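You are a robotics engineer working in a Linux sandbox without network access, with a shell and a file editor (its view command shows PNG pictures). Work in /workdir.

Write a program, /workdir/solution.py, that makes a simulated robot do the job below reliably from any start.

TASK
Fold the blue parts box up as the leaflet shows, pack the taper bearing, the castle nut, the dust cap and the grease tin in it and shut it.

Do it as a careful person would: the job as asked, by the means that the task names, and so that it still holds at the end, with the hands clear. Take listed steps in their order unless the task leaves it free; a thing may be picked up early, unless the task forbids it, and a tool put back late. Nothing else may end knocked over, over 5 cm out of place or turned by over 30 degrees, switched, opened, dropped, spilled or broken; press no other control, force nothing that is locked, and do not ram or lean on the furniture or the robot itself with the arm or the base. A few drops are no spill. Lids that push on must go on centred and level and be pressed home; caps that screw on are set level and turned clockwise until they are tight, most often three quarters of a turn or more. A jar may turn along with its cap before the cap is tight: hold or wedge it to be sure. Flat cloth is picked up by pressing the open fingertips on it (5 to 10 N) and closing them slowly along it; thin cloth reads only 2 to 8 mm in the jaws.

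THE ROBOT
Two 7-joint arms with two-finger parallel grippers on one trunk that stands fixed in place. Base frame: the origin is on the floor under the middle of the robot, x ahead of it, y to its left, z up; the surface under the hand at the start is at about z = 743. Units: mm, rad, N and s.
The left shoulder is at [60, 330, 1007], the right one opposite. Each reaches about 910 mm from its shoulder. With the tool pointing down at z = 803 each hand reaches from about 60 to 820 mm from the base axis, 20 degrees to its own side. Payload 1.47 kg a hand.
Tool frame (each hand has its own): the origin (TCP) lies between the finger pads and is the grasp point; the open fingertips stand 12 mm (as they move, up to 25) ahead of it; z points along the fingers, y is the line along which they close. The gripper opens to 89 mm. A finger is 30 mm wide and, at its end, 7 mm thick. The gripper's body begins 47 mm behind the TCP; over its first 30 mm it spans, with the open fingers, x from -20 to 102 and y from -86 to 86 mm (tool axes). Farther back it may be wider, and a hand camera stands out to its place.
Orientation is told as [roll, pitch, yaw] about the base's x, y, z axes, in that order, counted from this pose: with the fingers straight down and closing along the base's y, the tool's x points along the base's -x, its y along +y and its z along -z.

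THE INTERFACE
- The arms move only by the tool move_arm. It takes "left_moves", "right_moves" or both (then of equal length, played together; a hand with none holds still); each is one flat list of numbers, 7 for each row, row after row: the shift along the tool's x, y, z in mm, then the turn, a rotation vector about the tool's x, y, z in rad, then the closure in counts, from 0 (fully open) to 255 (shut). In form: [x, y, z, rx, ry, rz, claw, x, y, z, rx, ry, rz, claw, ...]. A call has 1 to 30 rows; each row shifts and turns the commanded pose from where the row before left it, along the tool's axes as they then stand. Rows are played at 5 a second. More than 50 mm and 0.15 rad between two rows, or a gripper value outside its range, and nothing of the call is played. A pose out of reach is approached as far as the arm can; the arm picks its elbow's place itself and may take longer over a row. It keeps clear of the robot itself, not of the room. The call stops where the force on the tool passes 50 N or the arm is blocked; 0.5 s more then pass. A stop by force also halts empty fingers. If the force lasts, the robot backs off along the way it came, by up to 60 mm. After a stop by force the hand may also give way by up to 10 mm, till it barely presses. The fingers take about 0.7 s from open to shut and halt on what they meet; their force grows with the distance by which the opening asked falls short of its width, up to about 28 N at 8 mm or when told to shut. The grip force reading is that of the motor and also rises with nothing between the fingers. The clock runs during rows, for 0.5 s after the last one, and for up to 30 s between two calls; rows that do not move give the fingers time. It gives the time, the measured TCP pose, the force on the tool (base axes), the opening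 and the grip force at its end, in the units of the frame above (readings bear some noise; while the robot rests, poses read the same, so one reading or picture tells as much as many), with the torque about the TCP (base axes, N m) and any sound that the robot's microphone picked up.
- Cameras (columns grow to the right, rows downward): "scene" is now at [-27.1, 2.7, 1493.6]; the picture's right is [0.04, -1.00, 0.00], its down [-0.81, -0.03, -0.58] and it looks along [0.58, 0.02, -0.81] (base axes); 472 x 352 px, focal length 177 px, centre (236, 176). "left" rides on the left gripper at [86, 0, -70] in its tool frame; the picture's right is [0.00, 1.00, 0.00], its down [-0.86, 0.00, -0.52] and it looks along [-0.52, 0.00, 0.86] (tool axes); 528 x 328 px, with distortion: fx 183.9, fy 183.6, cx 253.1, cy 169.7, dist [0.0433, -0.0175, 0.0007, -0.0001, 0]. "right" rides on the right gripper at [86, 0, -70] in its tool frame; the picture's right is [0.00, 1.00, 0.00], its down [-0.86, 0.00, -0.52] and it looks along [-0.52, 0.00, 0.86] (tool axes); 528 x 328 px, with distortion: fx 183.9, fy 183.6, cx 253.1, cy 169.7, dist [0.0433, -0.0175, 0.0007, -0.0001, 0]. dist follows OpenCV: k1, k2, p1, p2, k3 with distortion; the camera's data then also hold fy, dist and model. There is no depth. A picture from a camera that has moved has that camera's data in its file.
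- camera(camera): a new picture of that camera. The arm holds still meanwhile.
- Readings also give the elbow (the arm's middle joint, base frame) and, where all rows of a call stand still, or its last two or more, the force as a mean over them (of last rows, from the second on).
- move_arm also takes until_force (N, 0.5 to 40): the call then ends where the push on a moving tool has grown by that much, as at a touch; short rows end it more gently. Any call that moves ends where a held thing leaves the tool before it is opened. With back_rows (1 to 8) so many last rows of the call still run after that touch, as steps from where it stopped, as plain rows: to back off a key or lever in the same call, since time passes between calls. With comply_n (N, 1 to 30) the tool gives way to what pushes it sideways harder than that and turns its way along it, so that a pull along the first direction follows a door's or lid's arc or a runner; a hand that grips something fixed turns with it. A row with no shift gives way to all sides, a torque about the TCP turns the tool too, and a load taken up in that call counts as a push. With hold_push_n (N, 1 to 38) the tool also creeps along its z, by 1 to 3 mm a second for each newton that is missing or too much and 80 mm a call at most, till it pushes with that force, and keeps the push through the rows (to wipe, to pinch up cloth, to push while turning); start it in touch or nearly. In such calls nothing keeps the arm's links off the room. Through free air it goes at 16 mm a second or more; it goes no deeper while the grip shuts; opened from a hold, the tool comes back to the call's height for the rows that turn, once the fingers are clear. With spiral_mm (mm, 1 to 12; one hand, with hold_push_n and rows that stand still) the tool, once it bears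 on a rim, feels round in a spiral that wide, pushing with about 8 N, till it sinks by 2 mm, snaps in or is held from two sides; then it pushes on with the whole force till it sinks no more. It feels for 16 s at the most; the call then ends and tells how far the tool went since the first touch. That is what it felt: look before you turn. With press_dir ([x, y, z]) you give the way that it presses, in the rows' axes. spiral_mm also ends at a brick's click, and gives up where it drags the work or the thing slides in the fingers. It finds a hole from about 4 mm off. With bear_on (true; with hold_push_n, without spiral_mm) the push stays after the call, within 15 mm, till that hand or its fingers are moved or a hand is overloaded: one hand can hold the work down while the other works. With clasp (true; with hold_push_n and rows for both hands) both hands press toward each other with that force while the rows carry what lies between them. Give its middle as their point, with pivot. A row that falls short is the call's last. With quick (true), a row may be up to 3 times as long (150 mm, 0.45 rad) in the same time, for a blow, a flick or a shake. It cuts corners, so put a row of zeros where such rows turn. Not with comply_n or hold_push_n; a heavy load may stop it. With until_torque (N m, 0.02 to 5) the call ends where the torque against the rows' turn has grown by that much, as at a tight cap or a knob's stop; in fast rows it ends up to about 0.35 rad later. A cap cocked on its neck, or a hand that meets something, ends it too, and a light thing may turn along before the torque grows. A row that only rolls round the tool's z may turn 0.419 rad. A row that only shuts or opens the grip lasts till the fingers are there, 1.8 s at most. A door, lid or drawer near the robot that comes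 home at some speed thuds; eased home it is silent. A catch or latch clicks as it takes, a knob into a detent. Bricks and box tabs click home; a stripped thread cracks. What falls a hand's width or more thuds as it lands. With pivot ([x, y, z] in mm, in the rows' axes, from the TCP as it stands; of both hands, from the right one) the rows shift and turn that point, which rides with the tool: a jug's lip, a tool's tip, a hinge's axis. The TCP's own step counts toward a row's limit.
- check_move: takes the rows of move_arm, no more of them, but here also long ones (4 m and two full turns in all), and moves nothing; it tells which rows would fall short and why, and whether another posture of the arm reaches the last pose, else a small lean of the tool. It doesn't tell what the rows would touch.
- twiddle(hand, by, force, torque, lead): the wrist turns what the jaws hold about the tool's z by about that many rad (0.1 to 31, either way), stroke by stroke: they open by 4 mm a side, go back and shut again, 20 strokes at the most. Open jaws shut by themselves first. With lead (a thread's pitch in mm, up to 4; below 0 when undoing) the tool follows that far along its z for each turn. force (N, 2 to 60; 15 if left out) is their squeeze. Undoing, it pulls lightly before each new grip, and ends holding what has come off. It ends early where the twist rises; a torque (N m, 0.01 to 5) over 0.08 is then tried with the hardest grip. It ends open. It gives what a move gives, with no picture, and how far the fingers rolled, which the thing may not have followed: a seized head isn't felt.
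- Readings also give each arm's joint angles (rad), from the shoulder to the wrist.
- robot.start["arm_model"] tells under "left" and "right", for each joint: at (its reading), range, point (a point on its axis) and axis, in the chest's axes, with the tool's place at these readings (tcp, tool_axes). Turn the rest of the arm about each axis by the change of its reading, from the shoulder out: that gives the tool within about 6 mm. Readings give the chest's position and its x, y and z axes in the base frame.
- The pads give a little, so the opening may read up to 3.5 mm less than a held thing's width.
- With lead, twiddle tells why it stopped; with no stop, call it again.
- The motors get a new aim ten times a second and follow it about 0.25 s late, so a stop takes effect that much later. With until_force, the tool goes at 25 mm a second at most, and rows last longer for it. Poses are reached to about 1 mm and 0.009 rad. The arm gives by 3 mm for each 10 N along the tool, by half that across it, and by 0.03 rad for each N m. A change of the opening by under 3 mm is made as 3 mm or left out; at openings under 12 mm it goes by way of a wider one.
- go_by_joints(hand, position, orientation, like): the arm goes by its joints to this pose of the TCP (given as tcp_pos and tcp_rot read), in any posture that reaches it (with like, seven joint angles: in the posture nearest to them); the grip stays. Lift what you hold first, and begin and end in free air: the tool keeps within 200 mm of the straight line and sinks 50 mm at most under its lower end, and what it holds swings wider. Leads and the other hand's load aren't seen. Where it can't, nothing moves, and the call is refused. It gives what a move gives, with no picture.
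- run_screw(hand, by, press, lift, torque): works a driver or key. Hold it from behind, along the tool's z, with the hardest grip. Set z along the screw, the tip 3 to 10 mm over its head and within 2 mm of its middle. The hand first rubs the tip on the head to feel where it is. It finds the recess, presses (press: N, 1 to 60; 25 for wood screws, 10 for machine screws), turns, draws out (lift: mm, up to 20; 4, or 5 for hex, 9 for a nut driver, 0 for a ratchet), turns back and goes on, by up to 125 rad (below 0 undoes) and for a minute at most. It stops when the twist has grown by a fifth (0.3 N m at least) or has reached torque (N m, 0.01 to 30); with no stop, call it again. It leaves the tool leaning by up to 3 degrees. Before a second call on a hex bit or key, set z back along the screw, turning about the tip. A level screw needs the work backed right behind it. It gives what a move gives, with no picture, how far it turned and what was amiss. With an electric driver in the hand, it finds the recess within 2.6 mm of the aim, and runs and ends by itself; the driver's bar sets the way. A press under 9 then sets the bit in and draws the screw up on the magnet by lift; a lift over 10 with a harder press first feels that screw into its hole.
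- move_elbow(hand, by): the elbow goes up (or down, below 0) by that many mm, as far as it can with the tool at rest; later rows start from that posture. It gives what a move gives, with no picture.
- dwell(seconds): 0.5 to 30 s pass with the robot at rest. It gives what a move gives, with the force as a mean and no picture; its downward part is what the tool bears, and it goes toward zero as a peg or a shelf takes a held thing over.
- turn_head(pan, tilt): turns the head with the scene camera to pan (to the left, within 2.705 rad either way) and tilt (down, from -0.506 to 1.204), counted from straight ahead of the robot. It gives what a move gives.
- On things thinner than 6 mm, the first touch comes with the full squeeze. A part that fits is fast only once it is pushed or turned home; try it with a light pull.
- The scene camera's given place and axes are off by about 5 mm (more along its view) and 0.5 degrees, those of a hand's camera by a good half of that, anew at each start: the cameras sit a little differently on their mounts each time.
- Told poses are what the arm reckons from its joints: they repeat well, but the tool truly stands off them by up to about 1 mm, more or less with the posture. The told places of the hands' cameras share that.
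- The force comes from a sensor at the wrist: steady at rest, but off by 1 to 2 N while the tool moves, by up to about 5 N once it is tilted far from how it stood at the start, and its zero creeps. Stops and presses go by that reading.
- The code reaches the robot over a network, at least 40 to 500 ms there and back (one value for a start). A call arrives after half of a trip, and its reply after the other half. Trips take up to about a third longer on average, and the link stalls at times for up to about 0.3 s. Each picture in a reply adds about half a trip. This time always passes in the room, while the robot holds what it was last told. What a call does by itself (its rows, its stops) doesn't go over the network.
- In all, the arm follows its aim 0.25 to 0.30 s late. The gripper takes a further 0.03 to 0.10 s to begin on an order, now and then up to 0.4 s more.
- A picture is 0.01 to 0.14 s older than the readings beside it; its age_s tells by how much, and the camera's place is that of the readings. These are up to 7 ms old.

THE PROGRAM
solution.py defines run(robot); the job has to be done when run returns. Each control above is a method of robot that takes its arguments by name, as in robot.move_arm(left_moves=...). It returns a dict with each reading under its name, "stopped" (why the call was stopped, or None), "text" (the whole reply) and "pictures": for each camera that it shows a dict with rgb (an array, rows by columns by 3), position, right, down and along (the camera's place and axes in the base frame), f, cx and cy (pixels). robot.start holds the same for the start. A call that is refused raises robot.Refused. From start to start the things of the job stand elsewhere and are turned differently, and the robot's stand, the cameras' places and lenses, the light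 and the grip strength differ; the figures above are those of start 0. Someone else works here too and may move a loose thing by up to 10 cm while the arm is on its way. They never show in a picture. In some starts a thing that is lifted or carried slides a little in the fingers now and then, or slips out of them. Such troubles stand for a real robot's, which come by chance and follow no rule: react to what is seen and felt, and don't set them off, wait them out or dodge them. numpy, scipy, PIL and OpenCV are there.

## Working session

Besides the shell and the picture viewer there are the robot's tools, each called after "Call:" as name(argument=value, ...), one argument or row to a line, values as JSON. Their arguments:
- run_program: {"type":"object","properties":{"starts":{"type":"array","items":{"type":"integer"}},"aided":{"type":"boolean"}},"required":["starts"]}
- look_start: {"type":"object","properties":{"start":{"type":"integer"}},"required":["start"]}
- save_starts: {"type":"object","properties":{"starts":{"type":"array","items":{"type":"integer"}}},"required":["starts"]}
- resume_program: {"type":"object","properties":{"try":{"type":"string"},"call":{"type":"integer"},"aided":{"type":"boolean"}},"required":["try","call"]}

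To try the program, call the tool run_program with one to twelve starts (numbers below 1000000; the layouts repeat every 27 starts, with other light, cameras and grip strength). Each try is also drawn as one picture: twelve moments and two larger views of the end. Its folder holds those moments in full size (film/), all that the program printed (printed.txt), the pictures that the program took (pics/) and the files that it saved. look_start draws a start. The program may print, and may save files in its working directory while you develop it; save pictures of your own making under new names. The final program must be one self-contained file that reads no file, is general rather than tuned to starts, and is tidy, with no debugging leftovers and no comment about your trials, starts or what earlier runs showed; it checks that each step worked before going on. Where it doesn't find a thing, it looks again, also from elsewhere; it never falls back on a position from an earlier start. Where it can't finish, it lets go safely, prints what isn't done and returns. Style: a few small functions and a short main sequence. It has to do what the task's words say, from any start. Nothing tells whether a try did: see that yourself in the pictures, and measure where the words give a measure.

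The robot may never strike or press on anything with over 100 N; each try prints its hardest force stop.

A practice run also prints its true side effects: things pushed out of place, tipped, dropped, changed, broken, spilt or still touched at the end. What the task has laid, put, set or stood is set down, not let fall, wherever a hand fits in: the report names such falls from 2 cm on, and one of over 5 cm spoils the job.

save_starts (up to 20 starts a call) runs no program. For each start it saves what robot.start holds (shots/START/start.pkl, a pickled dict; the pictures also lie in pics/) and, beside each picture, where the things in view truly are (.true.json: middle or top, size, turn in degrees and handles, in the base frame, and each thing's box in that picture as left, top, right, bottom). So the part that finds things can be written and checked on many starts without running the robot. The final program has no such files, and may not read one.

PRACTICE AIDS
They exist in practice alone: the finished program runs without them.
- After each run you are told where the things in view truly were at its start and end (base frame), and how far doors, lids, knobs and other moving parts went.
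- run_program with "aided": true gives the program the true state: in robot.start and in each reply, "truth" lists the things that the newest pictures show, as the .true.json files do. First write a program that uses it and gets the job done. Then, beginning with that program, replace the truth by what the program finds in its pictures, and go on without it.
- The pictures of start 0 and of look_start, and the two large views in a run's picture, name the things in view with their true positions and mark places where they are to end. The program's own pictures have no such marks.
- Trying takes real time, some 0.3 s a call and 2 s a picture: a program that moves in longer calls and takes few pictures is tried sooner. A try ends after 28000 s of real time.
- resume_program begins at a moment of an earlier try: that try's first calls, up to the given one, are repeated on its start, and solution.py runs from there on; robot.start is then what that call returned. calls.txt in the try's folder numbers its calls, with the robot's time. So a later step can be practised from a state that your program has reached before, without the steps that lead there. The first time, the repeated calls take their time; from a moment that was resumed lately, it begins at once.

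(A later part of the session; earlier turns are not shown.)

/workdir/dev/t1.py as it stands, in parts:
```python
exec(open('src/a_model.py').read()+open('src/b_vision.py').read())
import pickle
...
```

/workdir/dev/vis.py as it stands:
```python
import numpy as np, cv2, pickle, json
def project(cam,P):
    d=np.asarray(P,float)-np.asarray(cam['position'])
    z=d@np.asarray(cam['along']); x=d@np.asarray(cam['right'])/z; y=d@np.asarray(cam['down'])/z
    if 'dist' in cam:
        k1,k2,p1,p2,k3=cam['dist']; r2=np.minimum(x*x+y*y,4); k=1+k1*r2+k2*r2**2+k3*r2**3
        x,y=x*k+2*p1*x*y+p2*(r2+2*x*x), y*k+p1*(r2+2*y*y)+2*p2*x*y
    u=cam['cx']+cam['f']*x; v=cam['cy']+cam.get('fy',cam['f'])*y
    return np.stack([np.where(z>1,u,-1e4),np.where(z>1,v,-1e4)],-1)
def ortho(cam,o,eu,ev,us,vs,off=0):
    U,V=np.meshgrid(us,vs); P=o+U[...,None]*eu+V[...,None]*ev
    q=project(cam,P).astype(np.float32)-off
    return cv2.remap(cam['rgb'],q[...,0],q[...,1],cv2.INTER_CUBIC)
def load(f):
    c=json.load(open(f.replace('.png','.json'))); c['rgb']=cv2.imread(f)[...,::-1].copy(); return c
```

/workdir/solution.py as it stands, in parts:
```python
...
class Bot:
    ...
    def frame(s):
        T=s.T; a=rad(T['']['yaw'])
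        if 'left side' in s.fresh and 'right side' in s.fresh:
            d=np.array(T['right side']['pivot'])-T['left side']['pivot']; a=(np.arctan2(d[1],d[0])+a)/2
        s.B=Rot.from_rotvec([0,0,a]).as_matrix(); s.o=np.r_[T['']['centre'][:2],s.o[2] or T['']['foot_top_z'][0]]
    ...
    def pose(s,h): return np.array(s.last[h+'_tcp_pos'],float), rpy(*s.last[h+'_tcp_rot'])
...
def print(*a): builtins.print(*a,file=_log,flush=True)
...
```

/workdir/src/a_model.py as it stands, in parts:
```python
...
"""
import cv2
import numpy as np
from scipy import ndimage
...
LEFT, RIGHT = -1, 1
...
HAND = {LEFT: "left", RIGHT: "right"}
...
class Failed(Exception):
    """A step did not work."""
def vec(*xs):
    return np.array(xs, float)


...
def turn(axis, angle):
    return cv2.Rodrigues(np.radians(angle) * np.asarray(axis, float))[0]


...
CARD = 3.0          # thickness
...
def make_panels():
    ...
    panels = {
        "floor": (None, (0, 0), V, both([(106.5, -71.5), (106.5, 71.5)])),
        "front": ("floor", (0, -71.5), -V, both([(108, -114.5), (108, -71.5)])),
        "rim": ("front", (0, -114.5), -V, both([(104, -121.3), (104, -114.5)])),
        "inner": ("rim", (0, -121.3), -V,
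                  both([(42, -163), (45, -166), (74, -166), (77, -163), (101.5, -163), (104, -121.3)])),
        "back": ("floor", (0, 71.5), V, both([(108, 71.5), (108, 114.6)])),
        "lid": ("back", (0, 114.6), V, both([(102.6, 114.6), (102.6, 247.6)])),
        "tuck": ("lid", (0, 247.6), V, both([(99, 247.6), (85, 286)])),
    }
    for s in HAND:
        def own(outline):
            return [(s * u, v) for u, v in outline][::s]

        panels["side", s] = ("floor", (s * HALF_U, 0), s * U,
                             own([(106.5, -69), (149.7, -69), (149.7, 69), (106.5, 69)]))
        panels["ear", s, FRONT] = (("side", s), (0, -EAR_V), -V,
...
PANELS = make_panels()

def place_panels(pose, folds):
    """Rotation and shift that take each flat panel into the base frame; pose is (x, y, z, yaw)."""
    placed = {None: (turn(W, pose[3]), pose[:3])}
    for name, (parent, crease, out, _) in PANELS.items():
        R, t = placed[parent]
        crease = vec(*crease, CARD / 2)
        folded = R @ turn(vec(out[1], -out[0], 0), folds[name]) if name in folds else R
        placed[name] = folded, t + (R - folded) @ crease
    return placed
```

View /workdir/dev/lay0.png

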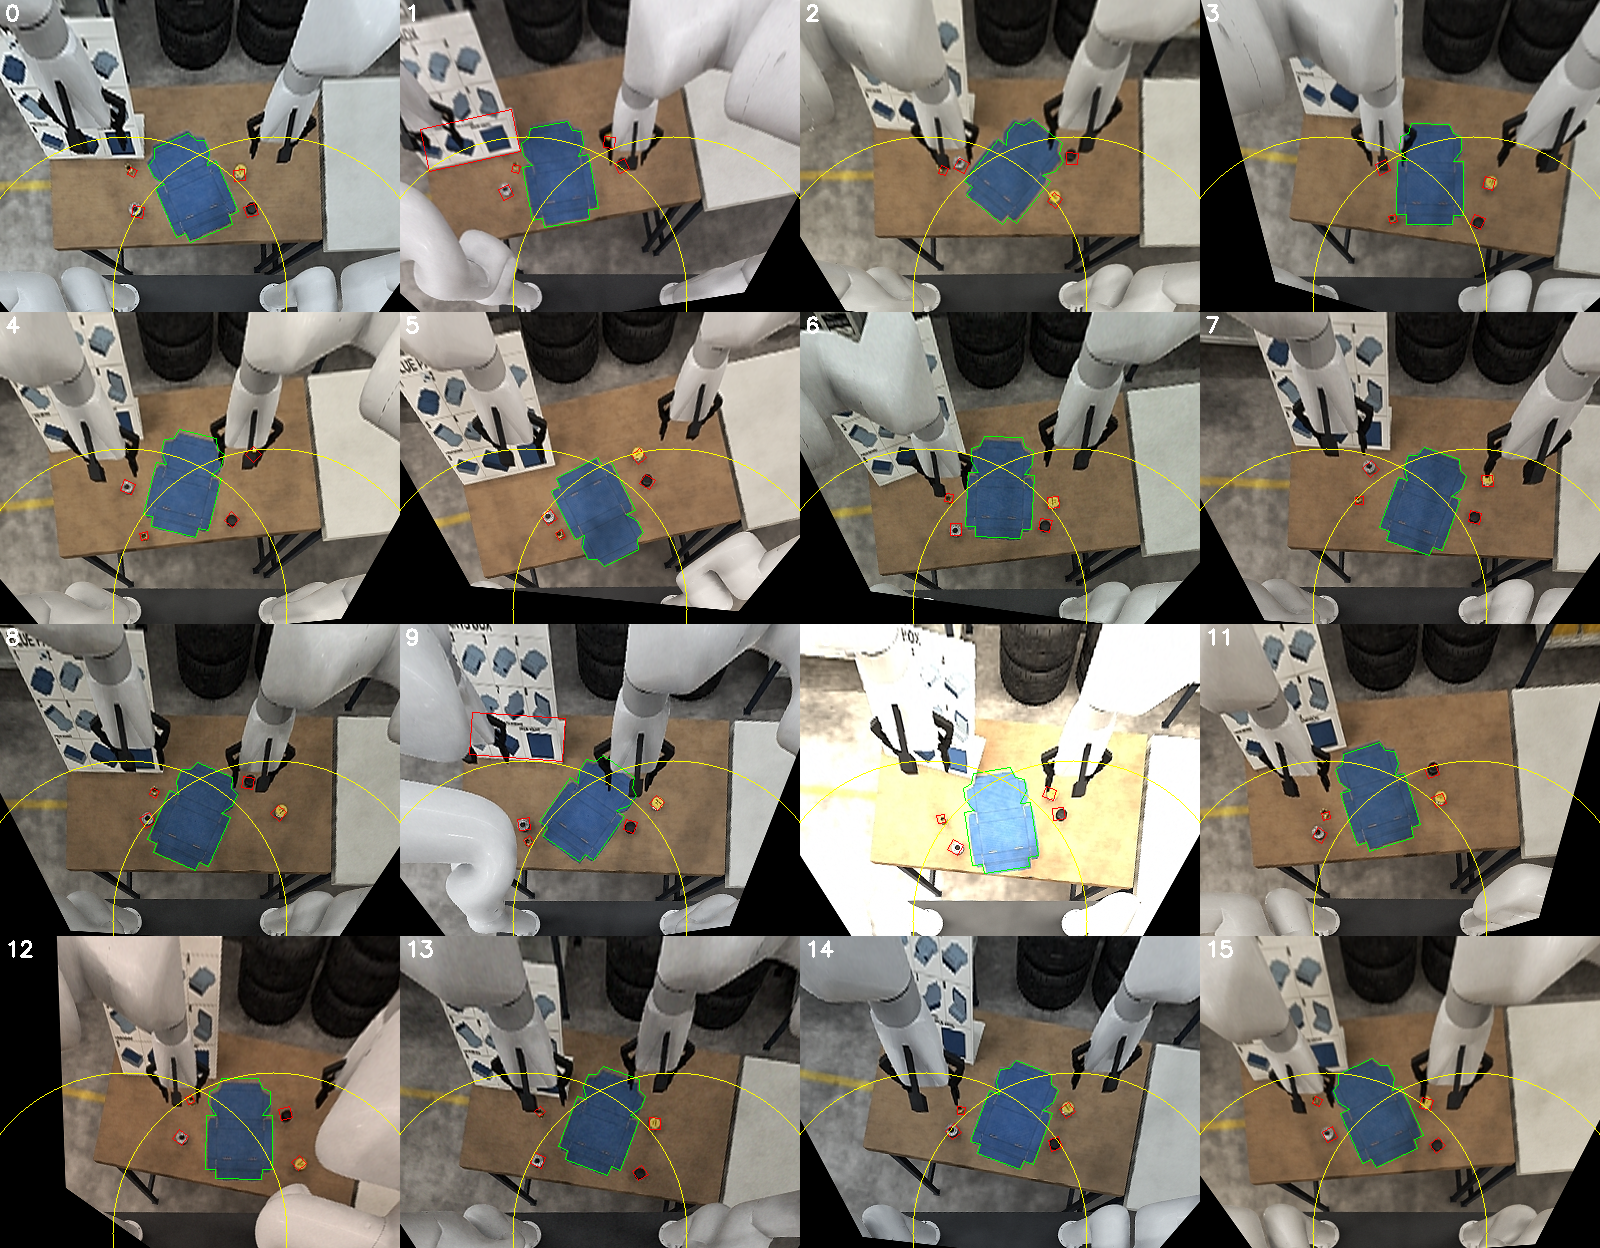

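View /workdir/dev/leaf0.png

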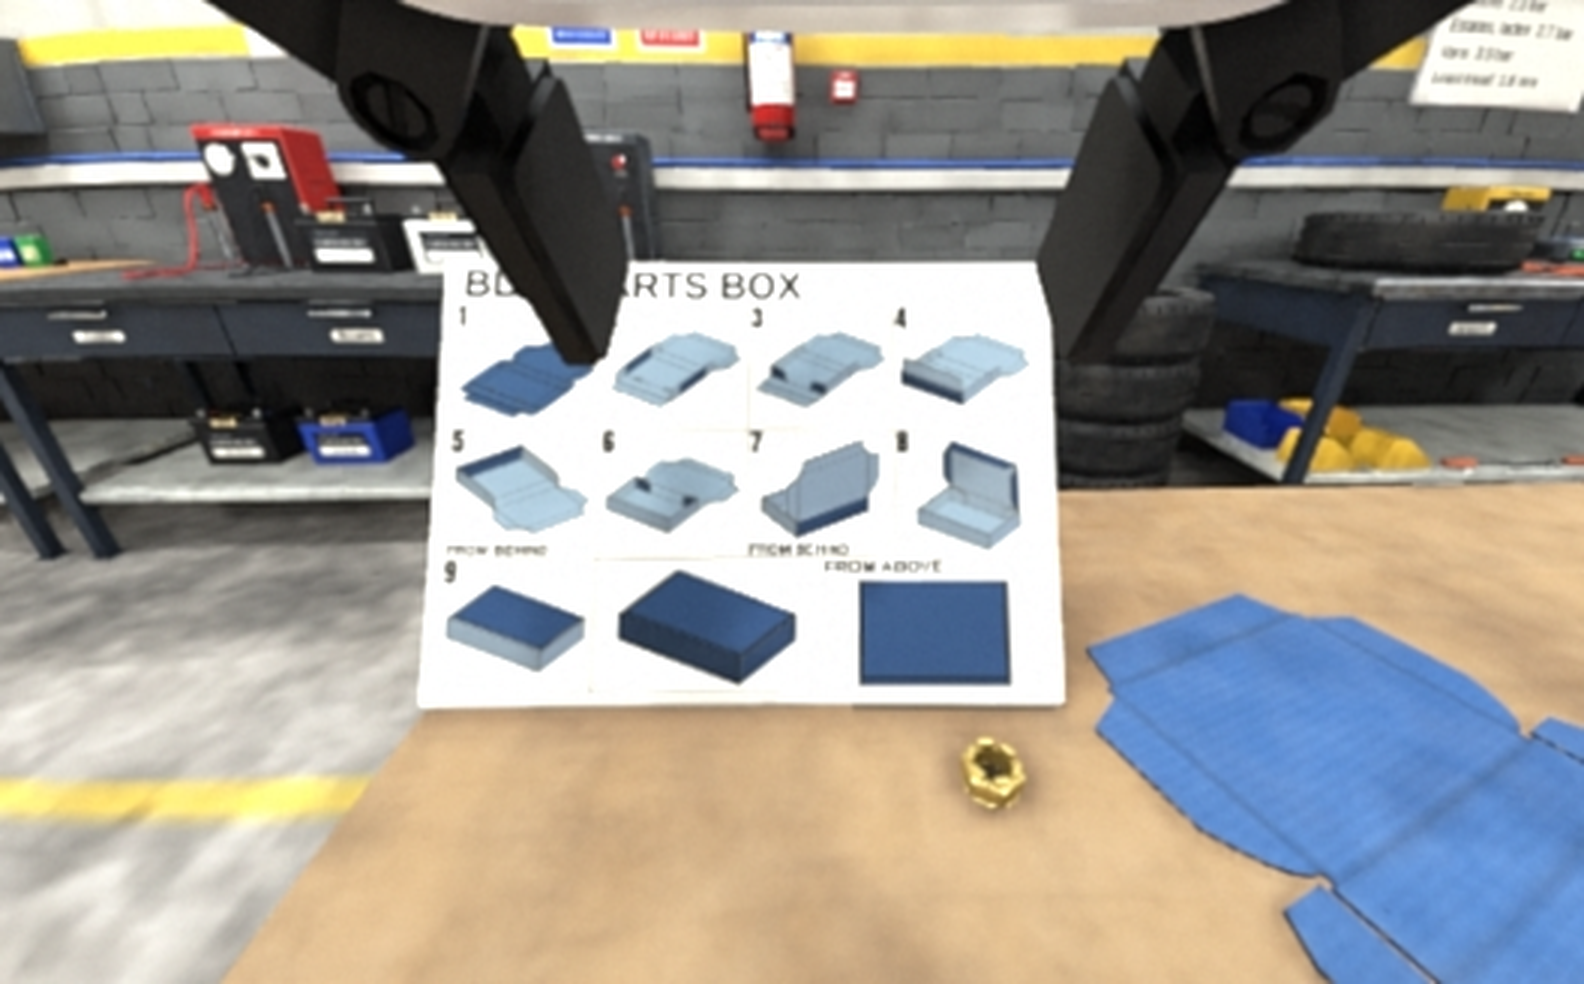

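View /workdir/dev/lay1.png

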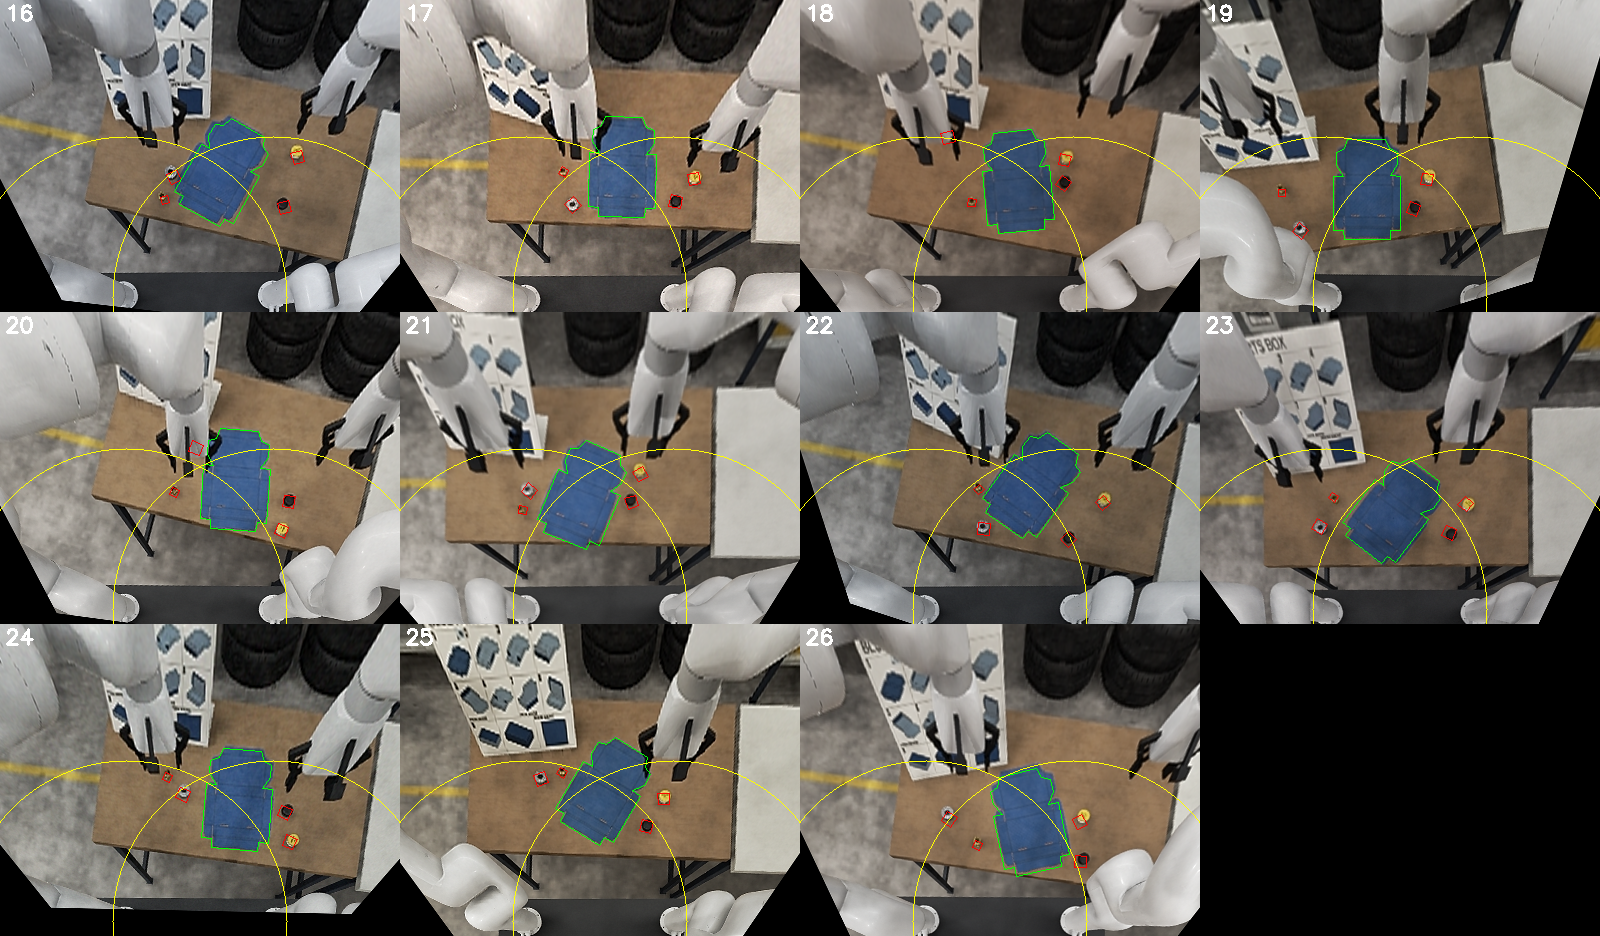

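```bash
cd /workdir && cat dev/kin.py dev/lay.py; cut -c1-220 runs/021*/log.txt; cat runs/021*/calls.txt | cut -c1-120 | head -30
```

```text
import numpy as np, pickle, glob
from scipy.spatial.transform import Rotation as Rot
from scipy.optimize import nnls
np.set_printoptions(precision=3,suppress=True,linewidth=200)
S=pickle.load(open('/workdir/shots/6/start.pkl','rb'))
def fk(h,q):
    m=S['arm_model'][h]; R=np.eye(3); t=np.array(S['chest position']); P=[];A=[]
    for p,a,d in zip(np.array(m['point']),np.array(m['axis']),np.array(q)-m['at']):
        P.append(R@p+t); A.append(R@a); R=R@Rot.from_rotvec(a*d).as_matrix(); t=P[-1]-R@p
    tcp=R@m['tcp']+t; P=np.array(P);A=np.array(A)
    return tcp,R@np.array(m['tool_axes']).T,np.vstack([np.cross(A,tcp-P).T,A.T]),P
def data():
    for f in sorted(glob.glob('/workdir/runs/*/dat.pkl')):
        f=open(f,'rb')
        while True:
            try: yield pickle.load(f)
            except EOFError: break
if __name__=='__main__':
    for h in('left','right'):
        t,R,J,P=fk(h,np.zeros(7)); print(t,R,P,J[3:].T,sep='\n')
    A=[];y=[];Fs=[]
    for h,(pc,Rc),(p,R),q,F,T in data():
        if np.linalg.norm(F)<2: continue
        t,Rf,J,_=fk(h,q); tau=J.T@np.r_[np.array(F)/1000,T]
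        W=np.array([1,1,1,200,200,200])
        A.append(J*tau*W[:,None]); y.append(np.r_[p-pc,Rot.from_matrix(R@Rc.T).as_rotvec()]*W); Fs.append(F)
    c,_=nnls(np.vstack(A),np.concatenate(y)); print(c*1000,len(A))
    print(np.std([a@c-b for a,b in zip(A,y)],0))
    for a,b,F in list(zip(A,y,Fs))[::6]: print(F,(a@c).round(1),b.round(1))
import sys; sys.path.insert(0,'dev')
from vis import *
import glob
poses=pickle.load(open('dev/poses.pkl','rb'))
tiles=[]; L={}
for i in range(27):
    s=pickle.load(open(f'shots/{i}/start.pkl','rb')); T={}
    for f in glob.glob(f'shots/{i}/pics/*.true.json'):
        for t in json.load(open(f))['things']: T[t['name']]=t
    o,u,v=poses[i]; z=o[2]
    L[i]={n:t for n,t in T.items() if 'blue' not in n}
    print(i,[(n,t['centre'][:2],t['yaw'],t['size']) for n,t in L[i].items() if n not in('taper bearing','castle nut','dust cap','grease tin')],len(L[i]))
    k=4.5
    im=ortho(s['pictures']['scene'],np.array([0,0,z]),np.array([0,-1.,0]),np.array([1.,0,0]),np.arange(-900,900,k),np.arange(1400,0,-k))
    px=lambda p:(int((900-p[1])/k),int((1400-p[0])/k))
    for n,t in L[i].items():
        a=np.radians(t['yaw']); e=np.array([np.cos(a),np.sin(a)]); f=np.array([-e[1],e[0]]); c=np.array(t['centre'][:2])
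        cv2.polylines(im,[np.array([px(c+e*t['size'][0]/2*x+f*t['size'][1]/2*y) for x,y in((1,1),(1,-1),(-1,-1),(-1,1))])],True,(255,0,0))
    half=[(103,-166),(106,-124),(150,-124),(150,119),(105,120),(138,170),(138,227),(102,242),(85,286)]
    cv2.polylines(im,[np.array([px(o+u*a+v*b) for a,b in half+[(-a,b) for a,b in half[::-1]]])],True,(0,255,0))
    for y in(330,-330): cv2.circle(im,px((60,y)),int(725/k),(255,255,0))
    cv2.putText(im,str(i),(5,20),0,.7,(255,255,255),2); tiles.append(im)
pickle.dump(L,open('dev/things.pkl','wb'))
tiles+=[tiles[0]*0]*5
for k in range(2):
    cv2.imwrite(f'dev/lay{k}.png',np.vstack([np.hstack(tiles[k*16+r*4:k*16+r*4+4]) for r in range(4-k)])[...,::-1])
table t=20.6 right tip [124.8  -0.7   3.7] F [ 0.3 -0.1  0. ] gap 59.7  box [0. 0. 1.] -93 0
edge t=24.2 right tip [118.2  -0.6   3.4] F [2.2 0.9 0.2] gap 60.0  box [0. 0. 1.] -93 0
pushed t=26.9 right tip [116.4  -0.3   3. ] F [15.2 -0.   4.2] gap 62.7  box [0. 0. 1.] -93 0
pried t=29.7 right tip [109.4  -0.2  26.1] F [13.7  0.6  3. ] gap 62.4 RS=32.5 box [-1. -0.  1.] -93 0
pried t=31.9 right tip [96.5 -0.4 39.2] F [10.5  0.7  8.2] gap 62.4 RS=57.4 box [-1. -0.  1.] -93 0
let go t=34.5 right tip [135.2  -4.2  34.1] F [ 0.4 -0.2 -0.2] gap 59.7 RS=25.9 box [-1. -0.  1.] -93 0
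side 135 t=41.5 right tip [91.   0.4 25. ] F [3.7 0.3 0.9] gap 0.0 RS=134.2 box [0. 0. 1.] -93 0
side top t=44.1 right tip [83.8  0.3 15.8] F [11.2 -0.3 18.9] gap 0.0 RBE=-48.5 RFE=-48.5 RS=152.9 box [0. 0. 1.] -93 0
side over t=49.6 right tip [82.4  0.1 12.8] F [ 7.5  3.3 13.2] gap 0.0 RBE=-75.3 RFE=-75.4 RS=159.7 box [0. 0. 1.] -93 0
side free t=53.6 right tip [127.7   0.7  62.1] F [ 0.4 -0.4  0. ] gap 0.0 RBE=-41.4 RFE=-41.3 RS=82.4 box [0. 0. 1.] -93 0
hold t=64.2 right tip [59.4  0.4  2.9] F [ 0.6  1.2 38. ] gap 0.0 RBE=-41.4 RFE=-41.3 RS=82.4 box [0. 0. 1.] -93 0
table t=68.6 left tip [-125.8    0.1    3.2] F [-0.   0.1 -0.1] gap 60.0 RBE=-41.4 RFE=-41.3 RS=82.4 box [0. 0. 1.] -93 0
edge t=72.0 left tip [-119.6    0.4    2.9] F [-1.6  0.9 -0.2] gap 60.3 RBE=-41.4 RFE=-41.3 RS=82.4 box [0. 0. 1.] -93 0
pushed t=74.2 left tip [-117.9    0.5    2.9] F [-15.4   1.1   3.4] gap 63.3 RBE=-41.4 RFE=-41.3 RS=82.4 box [0. 0. 1.] -93 0
pried t=77.0 left tip [-110.9    0.2   25. ] F [-14.    1.4   3. ] gap 62.7 LS=31.9 RBE=-41.4 RFE=-41.3 RS=82.4 box [1. 0. 1.] -93 0
pried t=79.2 left tip [-97.9   0.3  38.6] F [-10.4   2.1   9. ] gap 62.4 LS=57.0 RBE=-41.4 RFE=-41.3 RS=82.4 box [1. 0. 1.] -93 0
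let go t=81.8 left tip [-136.4   -4.5   32.7] F [-0.1  0.1  0.4] gap 60.0 LS=25.8 RBE=-41.4 RFE=-41.3 RS=82.4 box [1. 0. 1.] -93 0
side 135 t=88.8 left tip [-91.3  -0.7  24.8] F [-4.3  0.4  1.3] gap 0.0 LBE=-1.2 LFE=-1.2 LS=135.1 RBE=-41.4 RFE=-41.3 RS=82.4 box [0. 0. 1.] -93 0
side top t=91.3 left tip [-83.6  -0.7  14.9] F [-9.2  1.3 16.9] gap 0.0 LBE=-54.7 LFE=-54.7 LS=154.7 RBE=-41.4 RFE=-41.3 RS=82.4 box [0. 0. 1.] -93 0
side over t=96.9 left tip [-82.1  -0.7  12.3] F [-8.1  3.4 13.1] gap 0.0 LBE=-75.7 LFE=-75.7 LS=159.8 RBE=-41.4 RFE=-41.3 RS=82.4 box [0. 0. 1.] -93 0
side free t=100.2 left tip [-127.6   -0.6   62.9] F [-0.6 -0.2 -0.1] gap 0.0 LBE=-41.6 LFE=-41.6 LS=82.5 RBE=-41.4 RFE=-41.3 RS=82.4 box [0. 0. 1.] -93 0
ear 50 t=104.0 left tip [ -91.8 -107.6    8.4] F [-0.7 -0.9 -0.3] gap 0.0 LFE=44.8 LS=90.8 RBE=-41.4 RFE=-41.3 RS=82.4 box [0. 0. 1.] -93 0
ear 100 t=106.0 left tip [-64.  -79.4   9. ] F [-0.2 -0.7  0.5] gap 0.0 LBE=-41.6 LFE=99.0 LS=91.0 RBE=-41.4 RFE=-41.3 RS=82.4 box [0. 0. 1.] -93 0
ear 150 t=108.1 left tip [-75.1 -52.4   8.2] F [ 0.8 -0.5  0.7] gap 0.0 LBE=-41.6 LFE=143.2 LS=87.8 RBE=-41.4 RFE=-41.3 RS=82.4 box [0. 0. 1.] -93 0
ear free t=116.3 left tip [-85.3 -97.   62.9] F [-0.3 -0.2  0. ] gap 0.0 LFE=83.3 LS=87.7 RBE=-41.4 RFE=-41.3 RS=82.4 box [0. 0. 1.] -93 0
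hold t=125.5 left tip [-55.5  25.8   3. ] F [ 0.1  2.5 36.5] gap 0.0 LBE=-41.6 LFE=83.3 LS=87.7 RFE=-41.3 RS=82.4 box [0. 0. 1.] -93 0
ear 50 t=129.9 right tip [  92.1 -107.6    7.9] F [ 0.9 -1.4 -0.4] gap 0.0 LBE=-41.6 LFE=83.3 LS=87.7 RFE=41.9 RS=90.7 box [0. 0. 1.] -93 0
ear 100 t=131.9 right tip [ 64.1 -78.8   7.9] F [ 0.1 -1.2  0.4] gap 0.0 LBE=-41.6 LFE=83.3 LS=87.7 RFE=98.9 RS=90.8 box [0. 0. 1.] -93 0
ear 150 t=133.9 right tip [ 75.8 -52.    8.1] F [-0.3 -0.5  0.1] gap 0.0 LBE=-41.6 LFE=83.3 LS=87.7 RBE=-41.4 RFE=145.5 RS=87.2 box [0. 0. 1.] -93 0
ear free t=142.0 right tip [ 86.  -97.4  62.4] F [ 0.7 -0.5 -0.4] gap 0.0 LBE=-41.6 LFE=83.3 LS=87.7 RFE=84.2 RS=87.0 box [0. 0. 1.] -93 0
table t=148.5 right tip [  25.2 -139.2    3.4] F [0.1 0.4 1.6] gap 60.0 LBE=-41.6 LFE=83.3 LS=87.7 RFE=84.2 RS=87.0 box [0. 0. 1.] -93 0
edge t=151.8 right tip [  25.3 -131.7    3.3] F [ 0.3 -3.   0.2] gap 60.3 LBE=-41.6 LFE=83.3 LS=87.7 RFE=84.2 RS=87.0 box [0. 0. 1.] -93 0
pushed t=154.1 right tip [  25.1 -130.     2.9] F [  2.8 -15.4   6.8] gap 63.3 LBE=-41.6 LFE=83.3 LS=87.7 RFE=84.2 RS=87.0 box [0. 0. 1.] -93 0
pried t=156.9 right tip [  26.1 -123.3   27.5] F [  1.  -14.    2.9] gap 62.7 FW=5.6 IW=10.4 LBE=-41.6 LFE=83.3 LS=87.7 RFE=84.2 RS=87.0 WT=11.0 box [-0.1  1.   1. ] -92 0
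pried t=159.1 right tip [  26.4 -110.    40.2] F [  0.7 -10.7   6.1] gap 62.4 IW=14.9 LBE=-41.6 LFE=83.3 LS=87.7 RFE=84.2 RS=87.0 WT=38.6 box [-0.1  2.   1. ] -92 0
pried t=161.1 right tip [ 26.2 -96.3  48.4] F [ 1.5 -8.6 11. ] gap 62.4 IW=14.8 LBE=-41.6 LFE=83.3 LS=87.7 RFE=84.2 RS=87.0 WT=57.8 box [-0.1  2.   1. ] -92 0
let go t=163.7 right tip [  28.6 -138.4   42.5] F [ 0.6 -0.5  0.2] gap 60.0 LBE=-41.6 LFE=83.3 LS=87.7 RFE=84.2 RS=87.0 WT=26.5 box [-0.1  2.   1. ] -92 0
f2 t=170.8 right tip [  24.  -119.5   51.8] F [-0.  -4.5  1.2] gap 0.0 FW=30.0 IW=8.9 LBE=-41.6 LFE=83.2 LS=87.7 RFE=84.2 RS=87.0 WT=55.4 box [-1.1  2.   1. ] -91 0
f3 t=172.8 right tip [ 23.9 -82.1  64.7] F [-0.8 -3.1  1.1] gap 0.0 FW=65.8 IW=7.6 LBE=-41.6 LFE=86.6 LS=86.6 RFE=86.6 RS=86.6 WT=50.0 box [-1.1  2.   1. ] -91 0
f4 t=174.8 right tip [ 24.3 -56.5  64.6] F [-0.8 -2.3  3.2] gap 0.0 FW=89.7 IW=5.4 LBE=-41.6 LFE=89.9 LS=86.6 RFE=89.9 RS=86.6 WT=43.4 box [-1.1  2.   1. ] -91 0
roll -20 t=176.7 right tip [ 24.7 -46.8  61. ] F [ 0.3 -4.6  2.9] gap 0.0 FW=90.7 IW=8.1 LBE=-41.6 LFE=92.1 LS=86.7 RFE=92.2 RS=86.7 WT=56.7 box [-1.1  2.   1. ] -91 0
roll -10 t=177.9 right tip [ 25.  -44.5  57.1] F [ 0.6 -5.   4.5] gap 0.0 FW=90.7 IW=9.8 LBE=-41.6 LFE=92.7 LS=86.9 RFE=92.7 RS=86.9 WT=63.5 box [-1.1  2.   1. ] -91 0
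roll 0 t=179.5 right tip [ 24.3 -34.8  51.4] F [ 0.2 -2.4  3.9] gap 0.0 FW=90.7 IW=10.8 LBE=-41.6 LFE=93.3 LS=87.8 RBE=-41.3 RFE=93.4 RS=87.8 WT=75.8 box [-1.1  2.   1. ] -91 0
roll 10 t=181.3 right tip [ 24.9 -27.4  46.4] F [ 0.3 -2.2  4.1] gap 0.0 FW=90.7 IW=10.3 LBE=-41.6 LFE=93.4 LS=88.5 RBE=-41.3 RFE=93.4 RS=88.5 WT=83.7 box [-1.1  2.   1. ] -91 0
roll 20 t=182.5 right tip [ 25.  -27.4  41.9] F [-0.2 -0.   4.3] gap 0.0 FW=90.7 IW=10.3 LBE=-41.6 LFE=93.1 LS=89.3 RBE=-41.3 RFE=93.2 RS=89.3 WT=90.2 box [-1.1  2.   1. ] -91 0
roll 30 t=183.7 right tip [ 25.  -28.5  37. ] F [0.1 0.4 4.9] gap 0.0 FW=90.7 IW=10.8 LBE=-41.6 LFE=92.6 LS=90.4 RBE=-41.3 RFE=92.6 RS=90.4 WT=97.2 box [-1.1  2.   1. ] -91 0
roll 40 t=185.0 right tip [ 25.1 -29.5  34. ] F [0.6 2.4 6.4] gap 0.0 FW=90.6 IW=14.4 LBE=-41.6 LFE=91.6 LS=90.4 RBE=-41.3 RFE=91.7 RS=90.4 WT=98.4 box [-1.1  2.   1. ] -91 0
roll 50 t=186.2 right tip [ 25.  -31.8  30.2] F [-0.3  4.4  5.6] gap 0.0 FW=90.6 IW=22.6 LBE=-41.6 LFE=90.5 LS=90.4 RBE=-41.3 RFE=90.6 RS=90.4 WT=98.6 box [-1.1  2.   1. ] -91 0
roll 60 t=187.4 right tip [ 25.1 -35.2  25.7] F [-0.4  6.5  3.1] gap 0.0 FW=90.3 IW=33.2 LBE=-41.6 LFE=89.8 LS=90.5 RBE=-41.3 RFE=89.8 RS=90.5 WT=98.6 box [-1.  1.  1.] -91 0
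roll 70 t=188.8 right tip [ 25.1 -37.8  24.4] F [-0.8  9.2  3.6] gap 0.0 FW=89.6 IW=40.6 LBE=-41.6 LFE=89.6 LS=90.5 RBE=-41.3 RFE=89.6 RS=90.5 WT=98.3 box [-1.  1.  1.] -92 0
roll 80 t=190.0 right tip [ 25.1 -41.6  23.2] F [-1.9 10.6  3.5] gap 0.0 FW=88.4 IW=47.6 LBE=-41.6 LFE=89.5 LS=90.5 RBE=-41.3 RFE=89.5 RS=90.5 WT=98.1 box [0. 0. 1.] -92 0
roll 90 t=191.2 right tip [ 25.1 -46.6  21.6] F [-1.5 12.5  2.6] gap 0.0 FW=88.5 IW=59.3 LBE=-41.6 LFE=89.5 LS=90.5 RBE=-41.3 RFE=89.5 RS=90.5 WT=98.0 box [ 0.1 -2.   1. ] -93 0
1 1.6 s move_arm
2 5.8 s go_by_joints
3 10.1 s go_by_joints
4 10.2 s camera
5 10.2 s camera
6 12.9 s move_arm
7 14.8 s move_arm
8 16.8 s move_arm
9 18.6 s move_arm
10 20.6 s move_arm
11 24.2 s move_arm
12 26.9 s move_arm
13 29.7 s move_arm
14 31.9 s move_arm
15 34.5 s move_arm
16 36.7 s move_arm
17 41.5 s move_arm
18 44.1 s move_arm
19 49.6 s dwell
20 53.6 s move_arm
21 55.2 s move_arm
22 56.3 s move_arm
23 58.1 s move_arm
24 60.3 s move_arm
25 62.2 s move_arm
26 64.2 s move_arm
27 66.3 s move_arm
28 68.6 s move_arm
29 72.0 s move_arm
30 74.2 s move_arm
```

```bash
cd /workdir && python3 - <<'E'
import re
s=open('src/a_model.py').read()
s=s.replace('''import cv2
import numpy as np''','''from collections import defaultdict, namedtuple

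import cv2
import numpy as np''')
s=s[:s.index('def place_panels')]+'''def place_panels(state):
    """Rotation and shift that take each flat panel into the base frame.

    A state holds the box's x, y, z and yaw, each panel's fold and each camera's mounting error."""
    placed = {None: box_frame(state)}
    for name, (parent, crease, out, _) in PANELS.items():
        R, t = placed[parent]
        folded = R @ turn(vec(out[1], -out[0], 0), state[name])
        placed[name] = folded, t + (R - folded) @ vec(*crease, CARD / 2)
    return placed


def box_frame(state):
    return turn(W, state["yaw"]), vec(state["x"], state["y"], state["z"])
'''
s=s.replace('(85, 286)','(85, 285.5)')
open('src/a_model.py','w').write(s)
E
cat > src/d_bot.py <<'E'


# ---------------------------------------------------------------- moving

OUTWARD = {LEFT: 180, RIGHT: 0}     # bearings of a hand's camera
INWARD = {LEFT: 0, RIGHT: 180}
AHEAD = 90
OPEN = 88.9
JOINT_GIVE = vec(2, 0.85, 0.5, 1.3, 3.5, 0.9, 1) * 1e-6     # rad per N mm
WRIST_GIVE = vec(0.24, 0.24, 0.29)                          # mm per N

# A waypoint: the point between the fingertips, the tool's axes, the opening, and mm a row.
At = namedtuple("At", "tip axes gap step", defaults=(None, None, 40))


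def tool(bearing, lean_u=0, lean_v=0):
    """Axes of a tool that points down, its camera at that bearing, its top leaning toward u and v."""
    return turn(vec(-lean_v, lean_u, 0), 1) @ turn(W, bearing) @ np.diag([1.0, -1, -1])


def tip_length(gap):
    return np.interp(gap, [0, 20, 40, 60, 75, 89], [24.1, 25, 23.8, 20.8, 17, 11.8])


def swung(at, centre, axis, angle):
    R = turn(axis, angle)
    return at._replace(tip=centre + R @ (at.tip - centre), axes=R @ at.axes)


class Bot:
    """The robot, moved by its fingertips in the box's frame, and what it knows of its work."""

    def __init__(self, robot):
        self.robot, self.reply = robot, robot.start
        self.state = defaultdict(float, yaw=-90, z=743)
        self.aims = {side: (*self.tcp(side), self.gap(side)) for side in HAND}

    def reading(self, side, name):
        return np.array(self.reply[f"{HAND[side]}_{name}"], float)

    def gap(self, side):
        return float(self.reading(side, "opening"))

    def tcp(self, side):
        axes = Rotation.from_euler("xyz", self.reading(side, "tcp_rot")).as_matrix() @ tool(180)
        return self.reading(side, "tcp_pos"), axes

    def local(self, point):
        R, t = box_frame(self.state)
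        return R.T @ (point - t)

    def tip(self, side):
        position, axes = self.tcp(side)
        return self.local(position + axes[:, 2] * tip_length(self.gap(side)))

    def aim(self, side):
        position, axes, gap = self.aims[side]
        return At(self.local(position + axes[:, 2] * tip_length(gap)), box_frame(self.state)[0].T @ axes)

    def force(self, side):
        return box_frame(self.state)[0].T @ self.reading(side, "ft_force")

    def give(self, side, push):
        """How far beyond a contact the aim has to lie for the fingertip to push with that force."""
        arm = self.robot.start["arm_model"][HAND[side]]
        R, t, points, axes = box_frame(self.state)[0].T, np.zeros(3), [], []
        for point, axis, by in zip(arm["point"], arm["axis"], self.reading(side, "joint angles") - arm["at"]):
            points.append(R @ point + t)
            axes.append(R @ axis)
            R = R @ turn(axis, np.degrees(by))
            t = points[-1] - R @ point
        jacobian = np.cross(axes, R @ (arm["tcp"] + 24 * np.array(arm["tool_axes"][2])) + t - points)
        return jacobian.T @ (JOINT_GIVE * (jacobian @ push)) + WRIST_GIVE * push

    def rows(self, side, path):
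        """The rows of move_arm for these waypoints."""
        R, t = box_frame(self.state)
        position, axes, gap = self.aims[side]
        rows = []
        for at in path:
            start, goal = position + axes[:, 2] * tip_length(gap), R @ at.tip + t
            spin = np.zeros(3) if at.axes is None else Rotation.from_matrix(axes.T @ R @ at.axes).as_rotvec()
            n = 1 + int(max(np.linalg.norm(goal - start) / at.step, np.linalg.norm(spin) / 0.14) - 1e-6)
            gaps = np.linspace(gap, gap if at.gap is None else at.gap, n + 1)
            for tip, gap in zip(np.linspace(start, goal, n + 1)[1:], gaps[1:]):
                turned = axes @ turn(spin, np.degrees(1 / n))
                shift = tip - turned[:, 2] * tip_length(gap) - position
                rows.append([*axes.T @ shift, *spin / n, np.clip(255 * (1 - gap / OPEN), 0, 255)])
                position, axes = position + shift, turned
        self.aims[side] = position, axes, gap
        return rows

    def move(self, paths, **options):
        """Plays a path for each hand named; tells whether they ran to their ends."""
        rows = {side: self.rows(side, path) for side, path in paths.items()}
        length = max(map(len, rows.values()))
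        for own in rows.values():
            own += [[0] * 6 + own[-1][6:]] * (length - len(own))
        for first in range(0, length, 30):
            moves = {f"{HAND[side]}_moves": np.ravel(own[first:first + 30]).tolist() for side, own in rows.items()}
            self.reply = self.robot.move_arm(**moves, **options)
            if self.reply["stopped"]:
                break
        for side in paths:
            if self.reply["stopped"]:
                self.settle(side, 1)
            elif np.linalg.norm(self.force(side)) < 1.5:
                self.settle(side, 0.3)
        if "passed its limit" in (self.reply["stopped"] or ""):
            raise Failed("a hand ran into something")
        return not self.reply["stopped"]

    def settle(self, side, share):
        """Draws the reckoned aim toward the measured pose."""
        (position, axes, gap), (true_position, true_axes) = self.aims[side], self.tcp(side)
        spin = Rotation.from_matrix(true_axes @ axes.T).as_rotvec()
        self.aims[side] = position + share * (true_position - position), turn(spin, np.degrees(share)) @ axes, gap

    def go(self, side, *path, **options):
        return self.move({side: path}, **options)

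    def touch(self, side, tip, force=3, step=1.5):
        """Creeps toward that point; tells whether the hand met something."""
        return not self.go(side, At(tip, step=step), until_force=force)

    def grip(self, side, gap=0):
        self.go(side, At(self.aim(side).tip, gap=gap))
        return self.gap(side)

    def wait(self, seconds):
        self.reply = self.robot.dwell(seconds=seconds)

    def jump(self, side, at):
        """Goes through free air by the joints, to the posture with the elbow up."""
        R, t = box_frame(self.state)
        axes, gap = R @ at.axes, self.aims[side][2]
        position = R @ at.tip + t - axes[:, 2] * tip_length(gap)
        bearing = np.arctan2(position[1] + 330 * side, position[0] - 60)
        roll = (side * (bearing - np.arctan2(-axes[1, 0], -axes[0, 0]))) % (2 * np.pi) - np.pi
        self.reply = self.robot.go_by_joints(
            hand=HAND[side], position=position.tolist(),
            orientation=Rotation.from_matrix(axes @ tool(180)).as_euler("xyz").tolist(),
            like=vec(side * bearing, 0, 0, 1.7, 0, 1.2, np.clip(roll, -3, 3)).tolist())
        self.aims[side] = position, axes, gap

    def pictures(self, *names):
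        return [dict(self.robot.camera(camera=name)["pictures"][name], name=name) for name in names]
E
cat > dev/s1.py <<'E'

import pickle,time
def run(robot):
    t0=time.time()
    b=Bot(robot); print([b.tip(s).round() for s in HAND])
    b.move({s:[At(vec(*b.tip(s)[:2],max(320,b.tip(s)[2])))] for s in HAND})
    b.reply=robot.turn_head(pan=0,tilt=0.95)
    for s in HAND: b.jump(s,At(vec(450*s,430,290),tool(OUTWARD[s])))
    v=b.pictures('scene','left','right')
    pickle.dump(v,open('views.pkl','wb')); print(b.reply['time'],time.time()-t0,time.time())
    print(b.give(RIGHT,-30*W), b.reading(RIGHT,'joint angles'))
E
cat src/a_model.py src/d_bot.py dev/s1.py > solution.py
```

```text
(no output)
```

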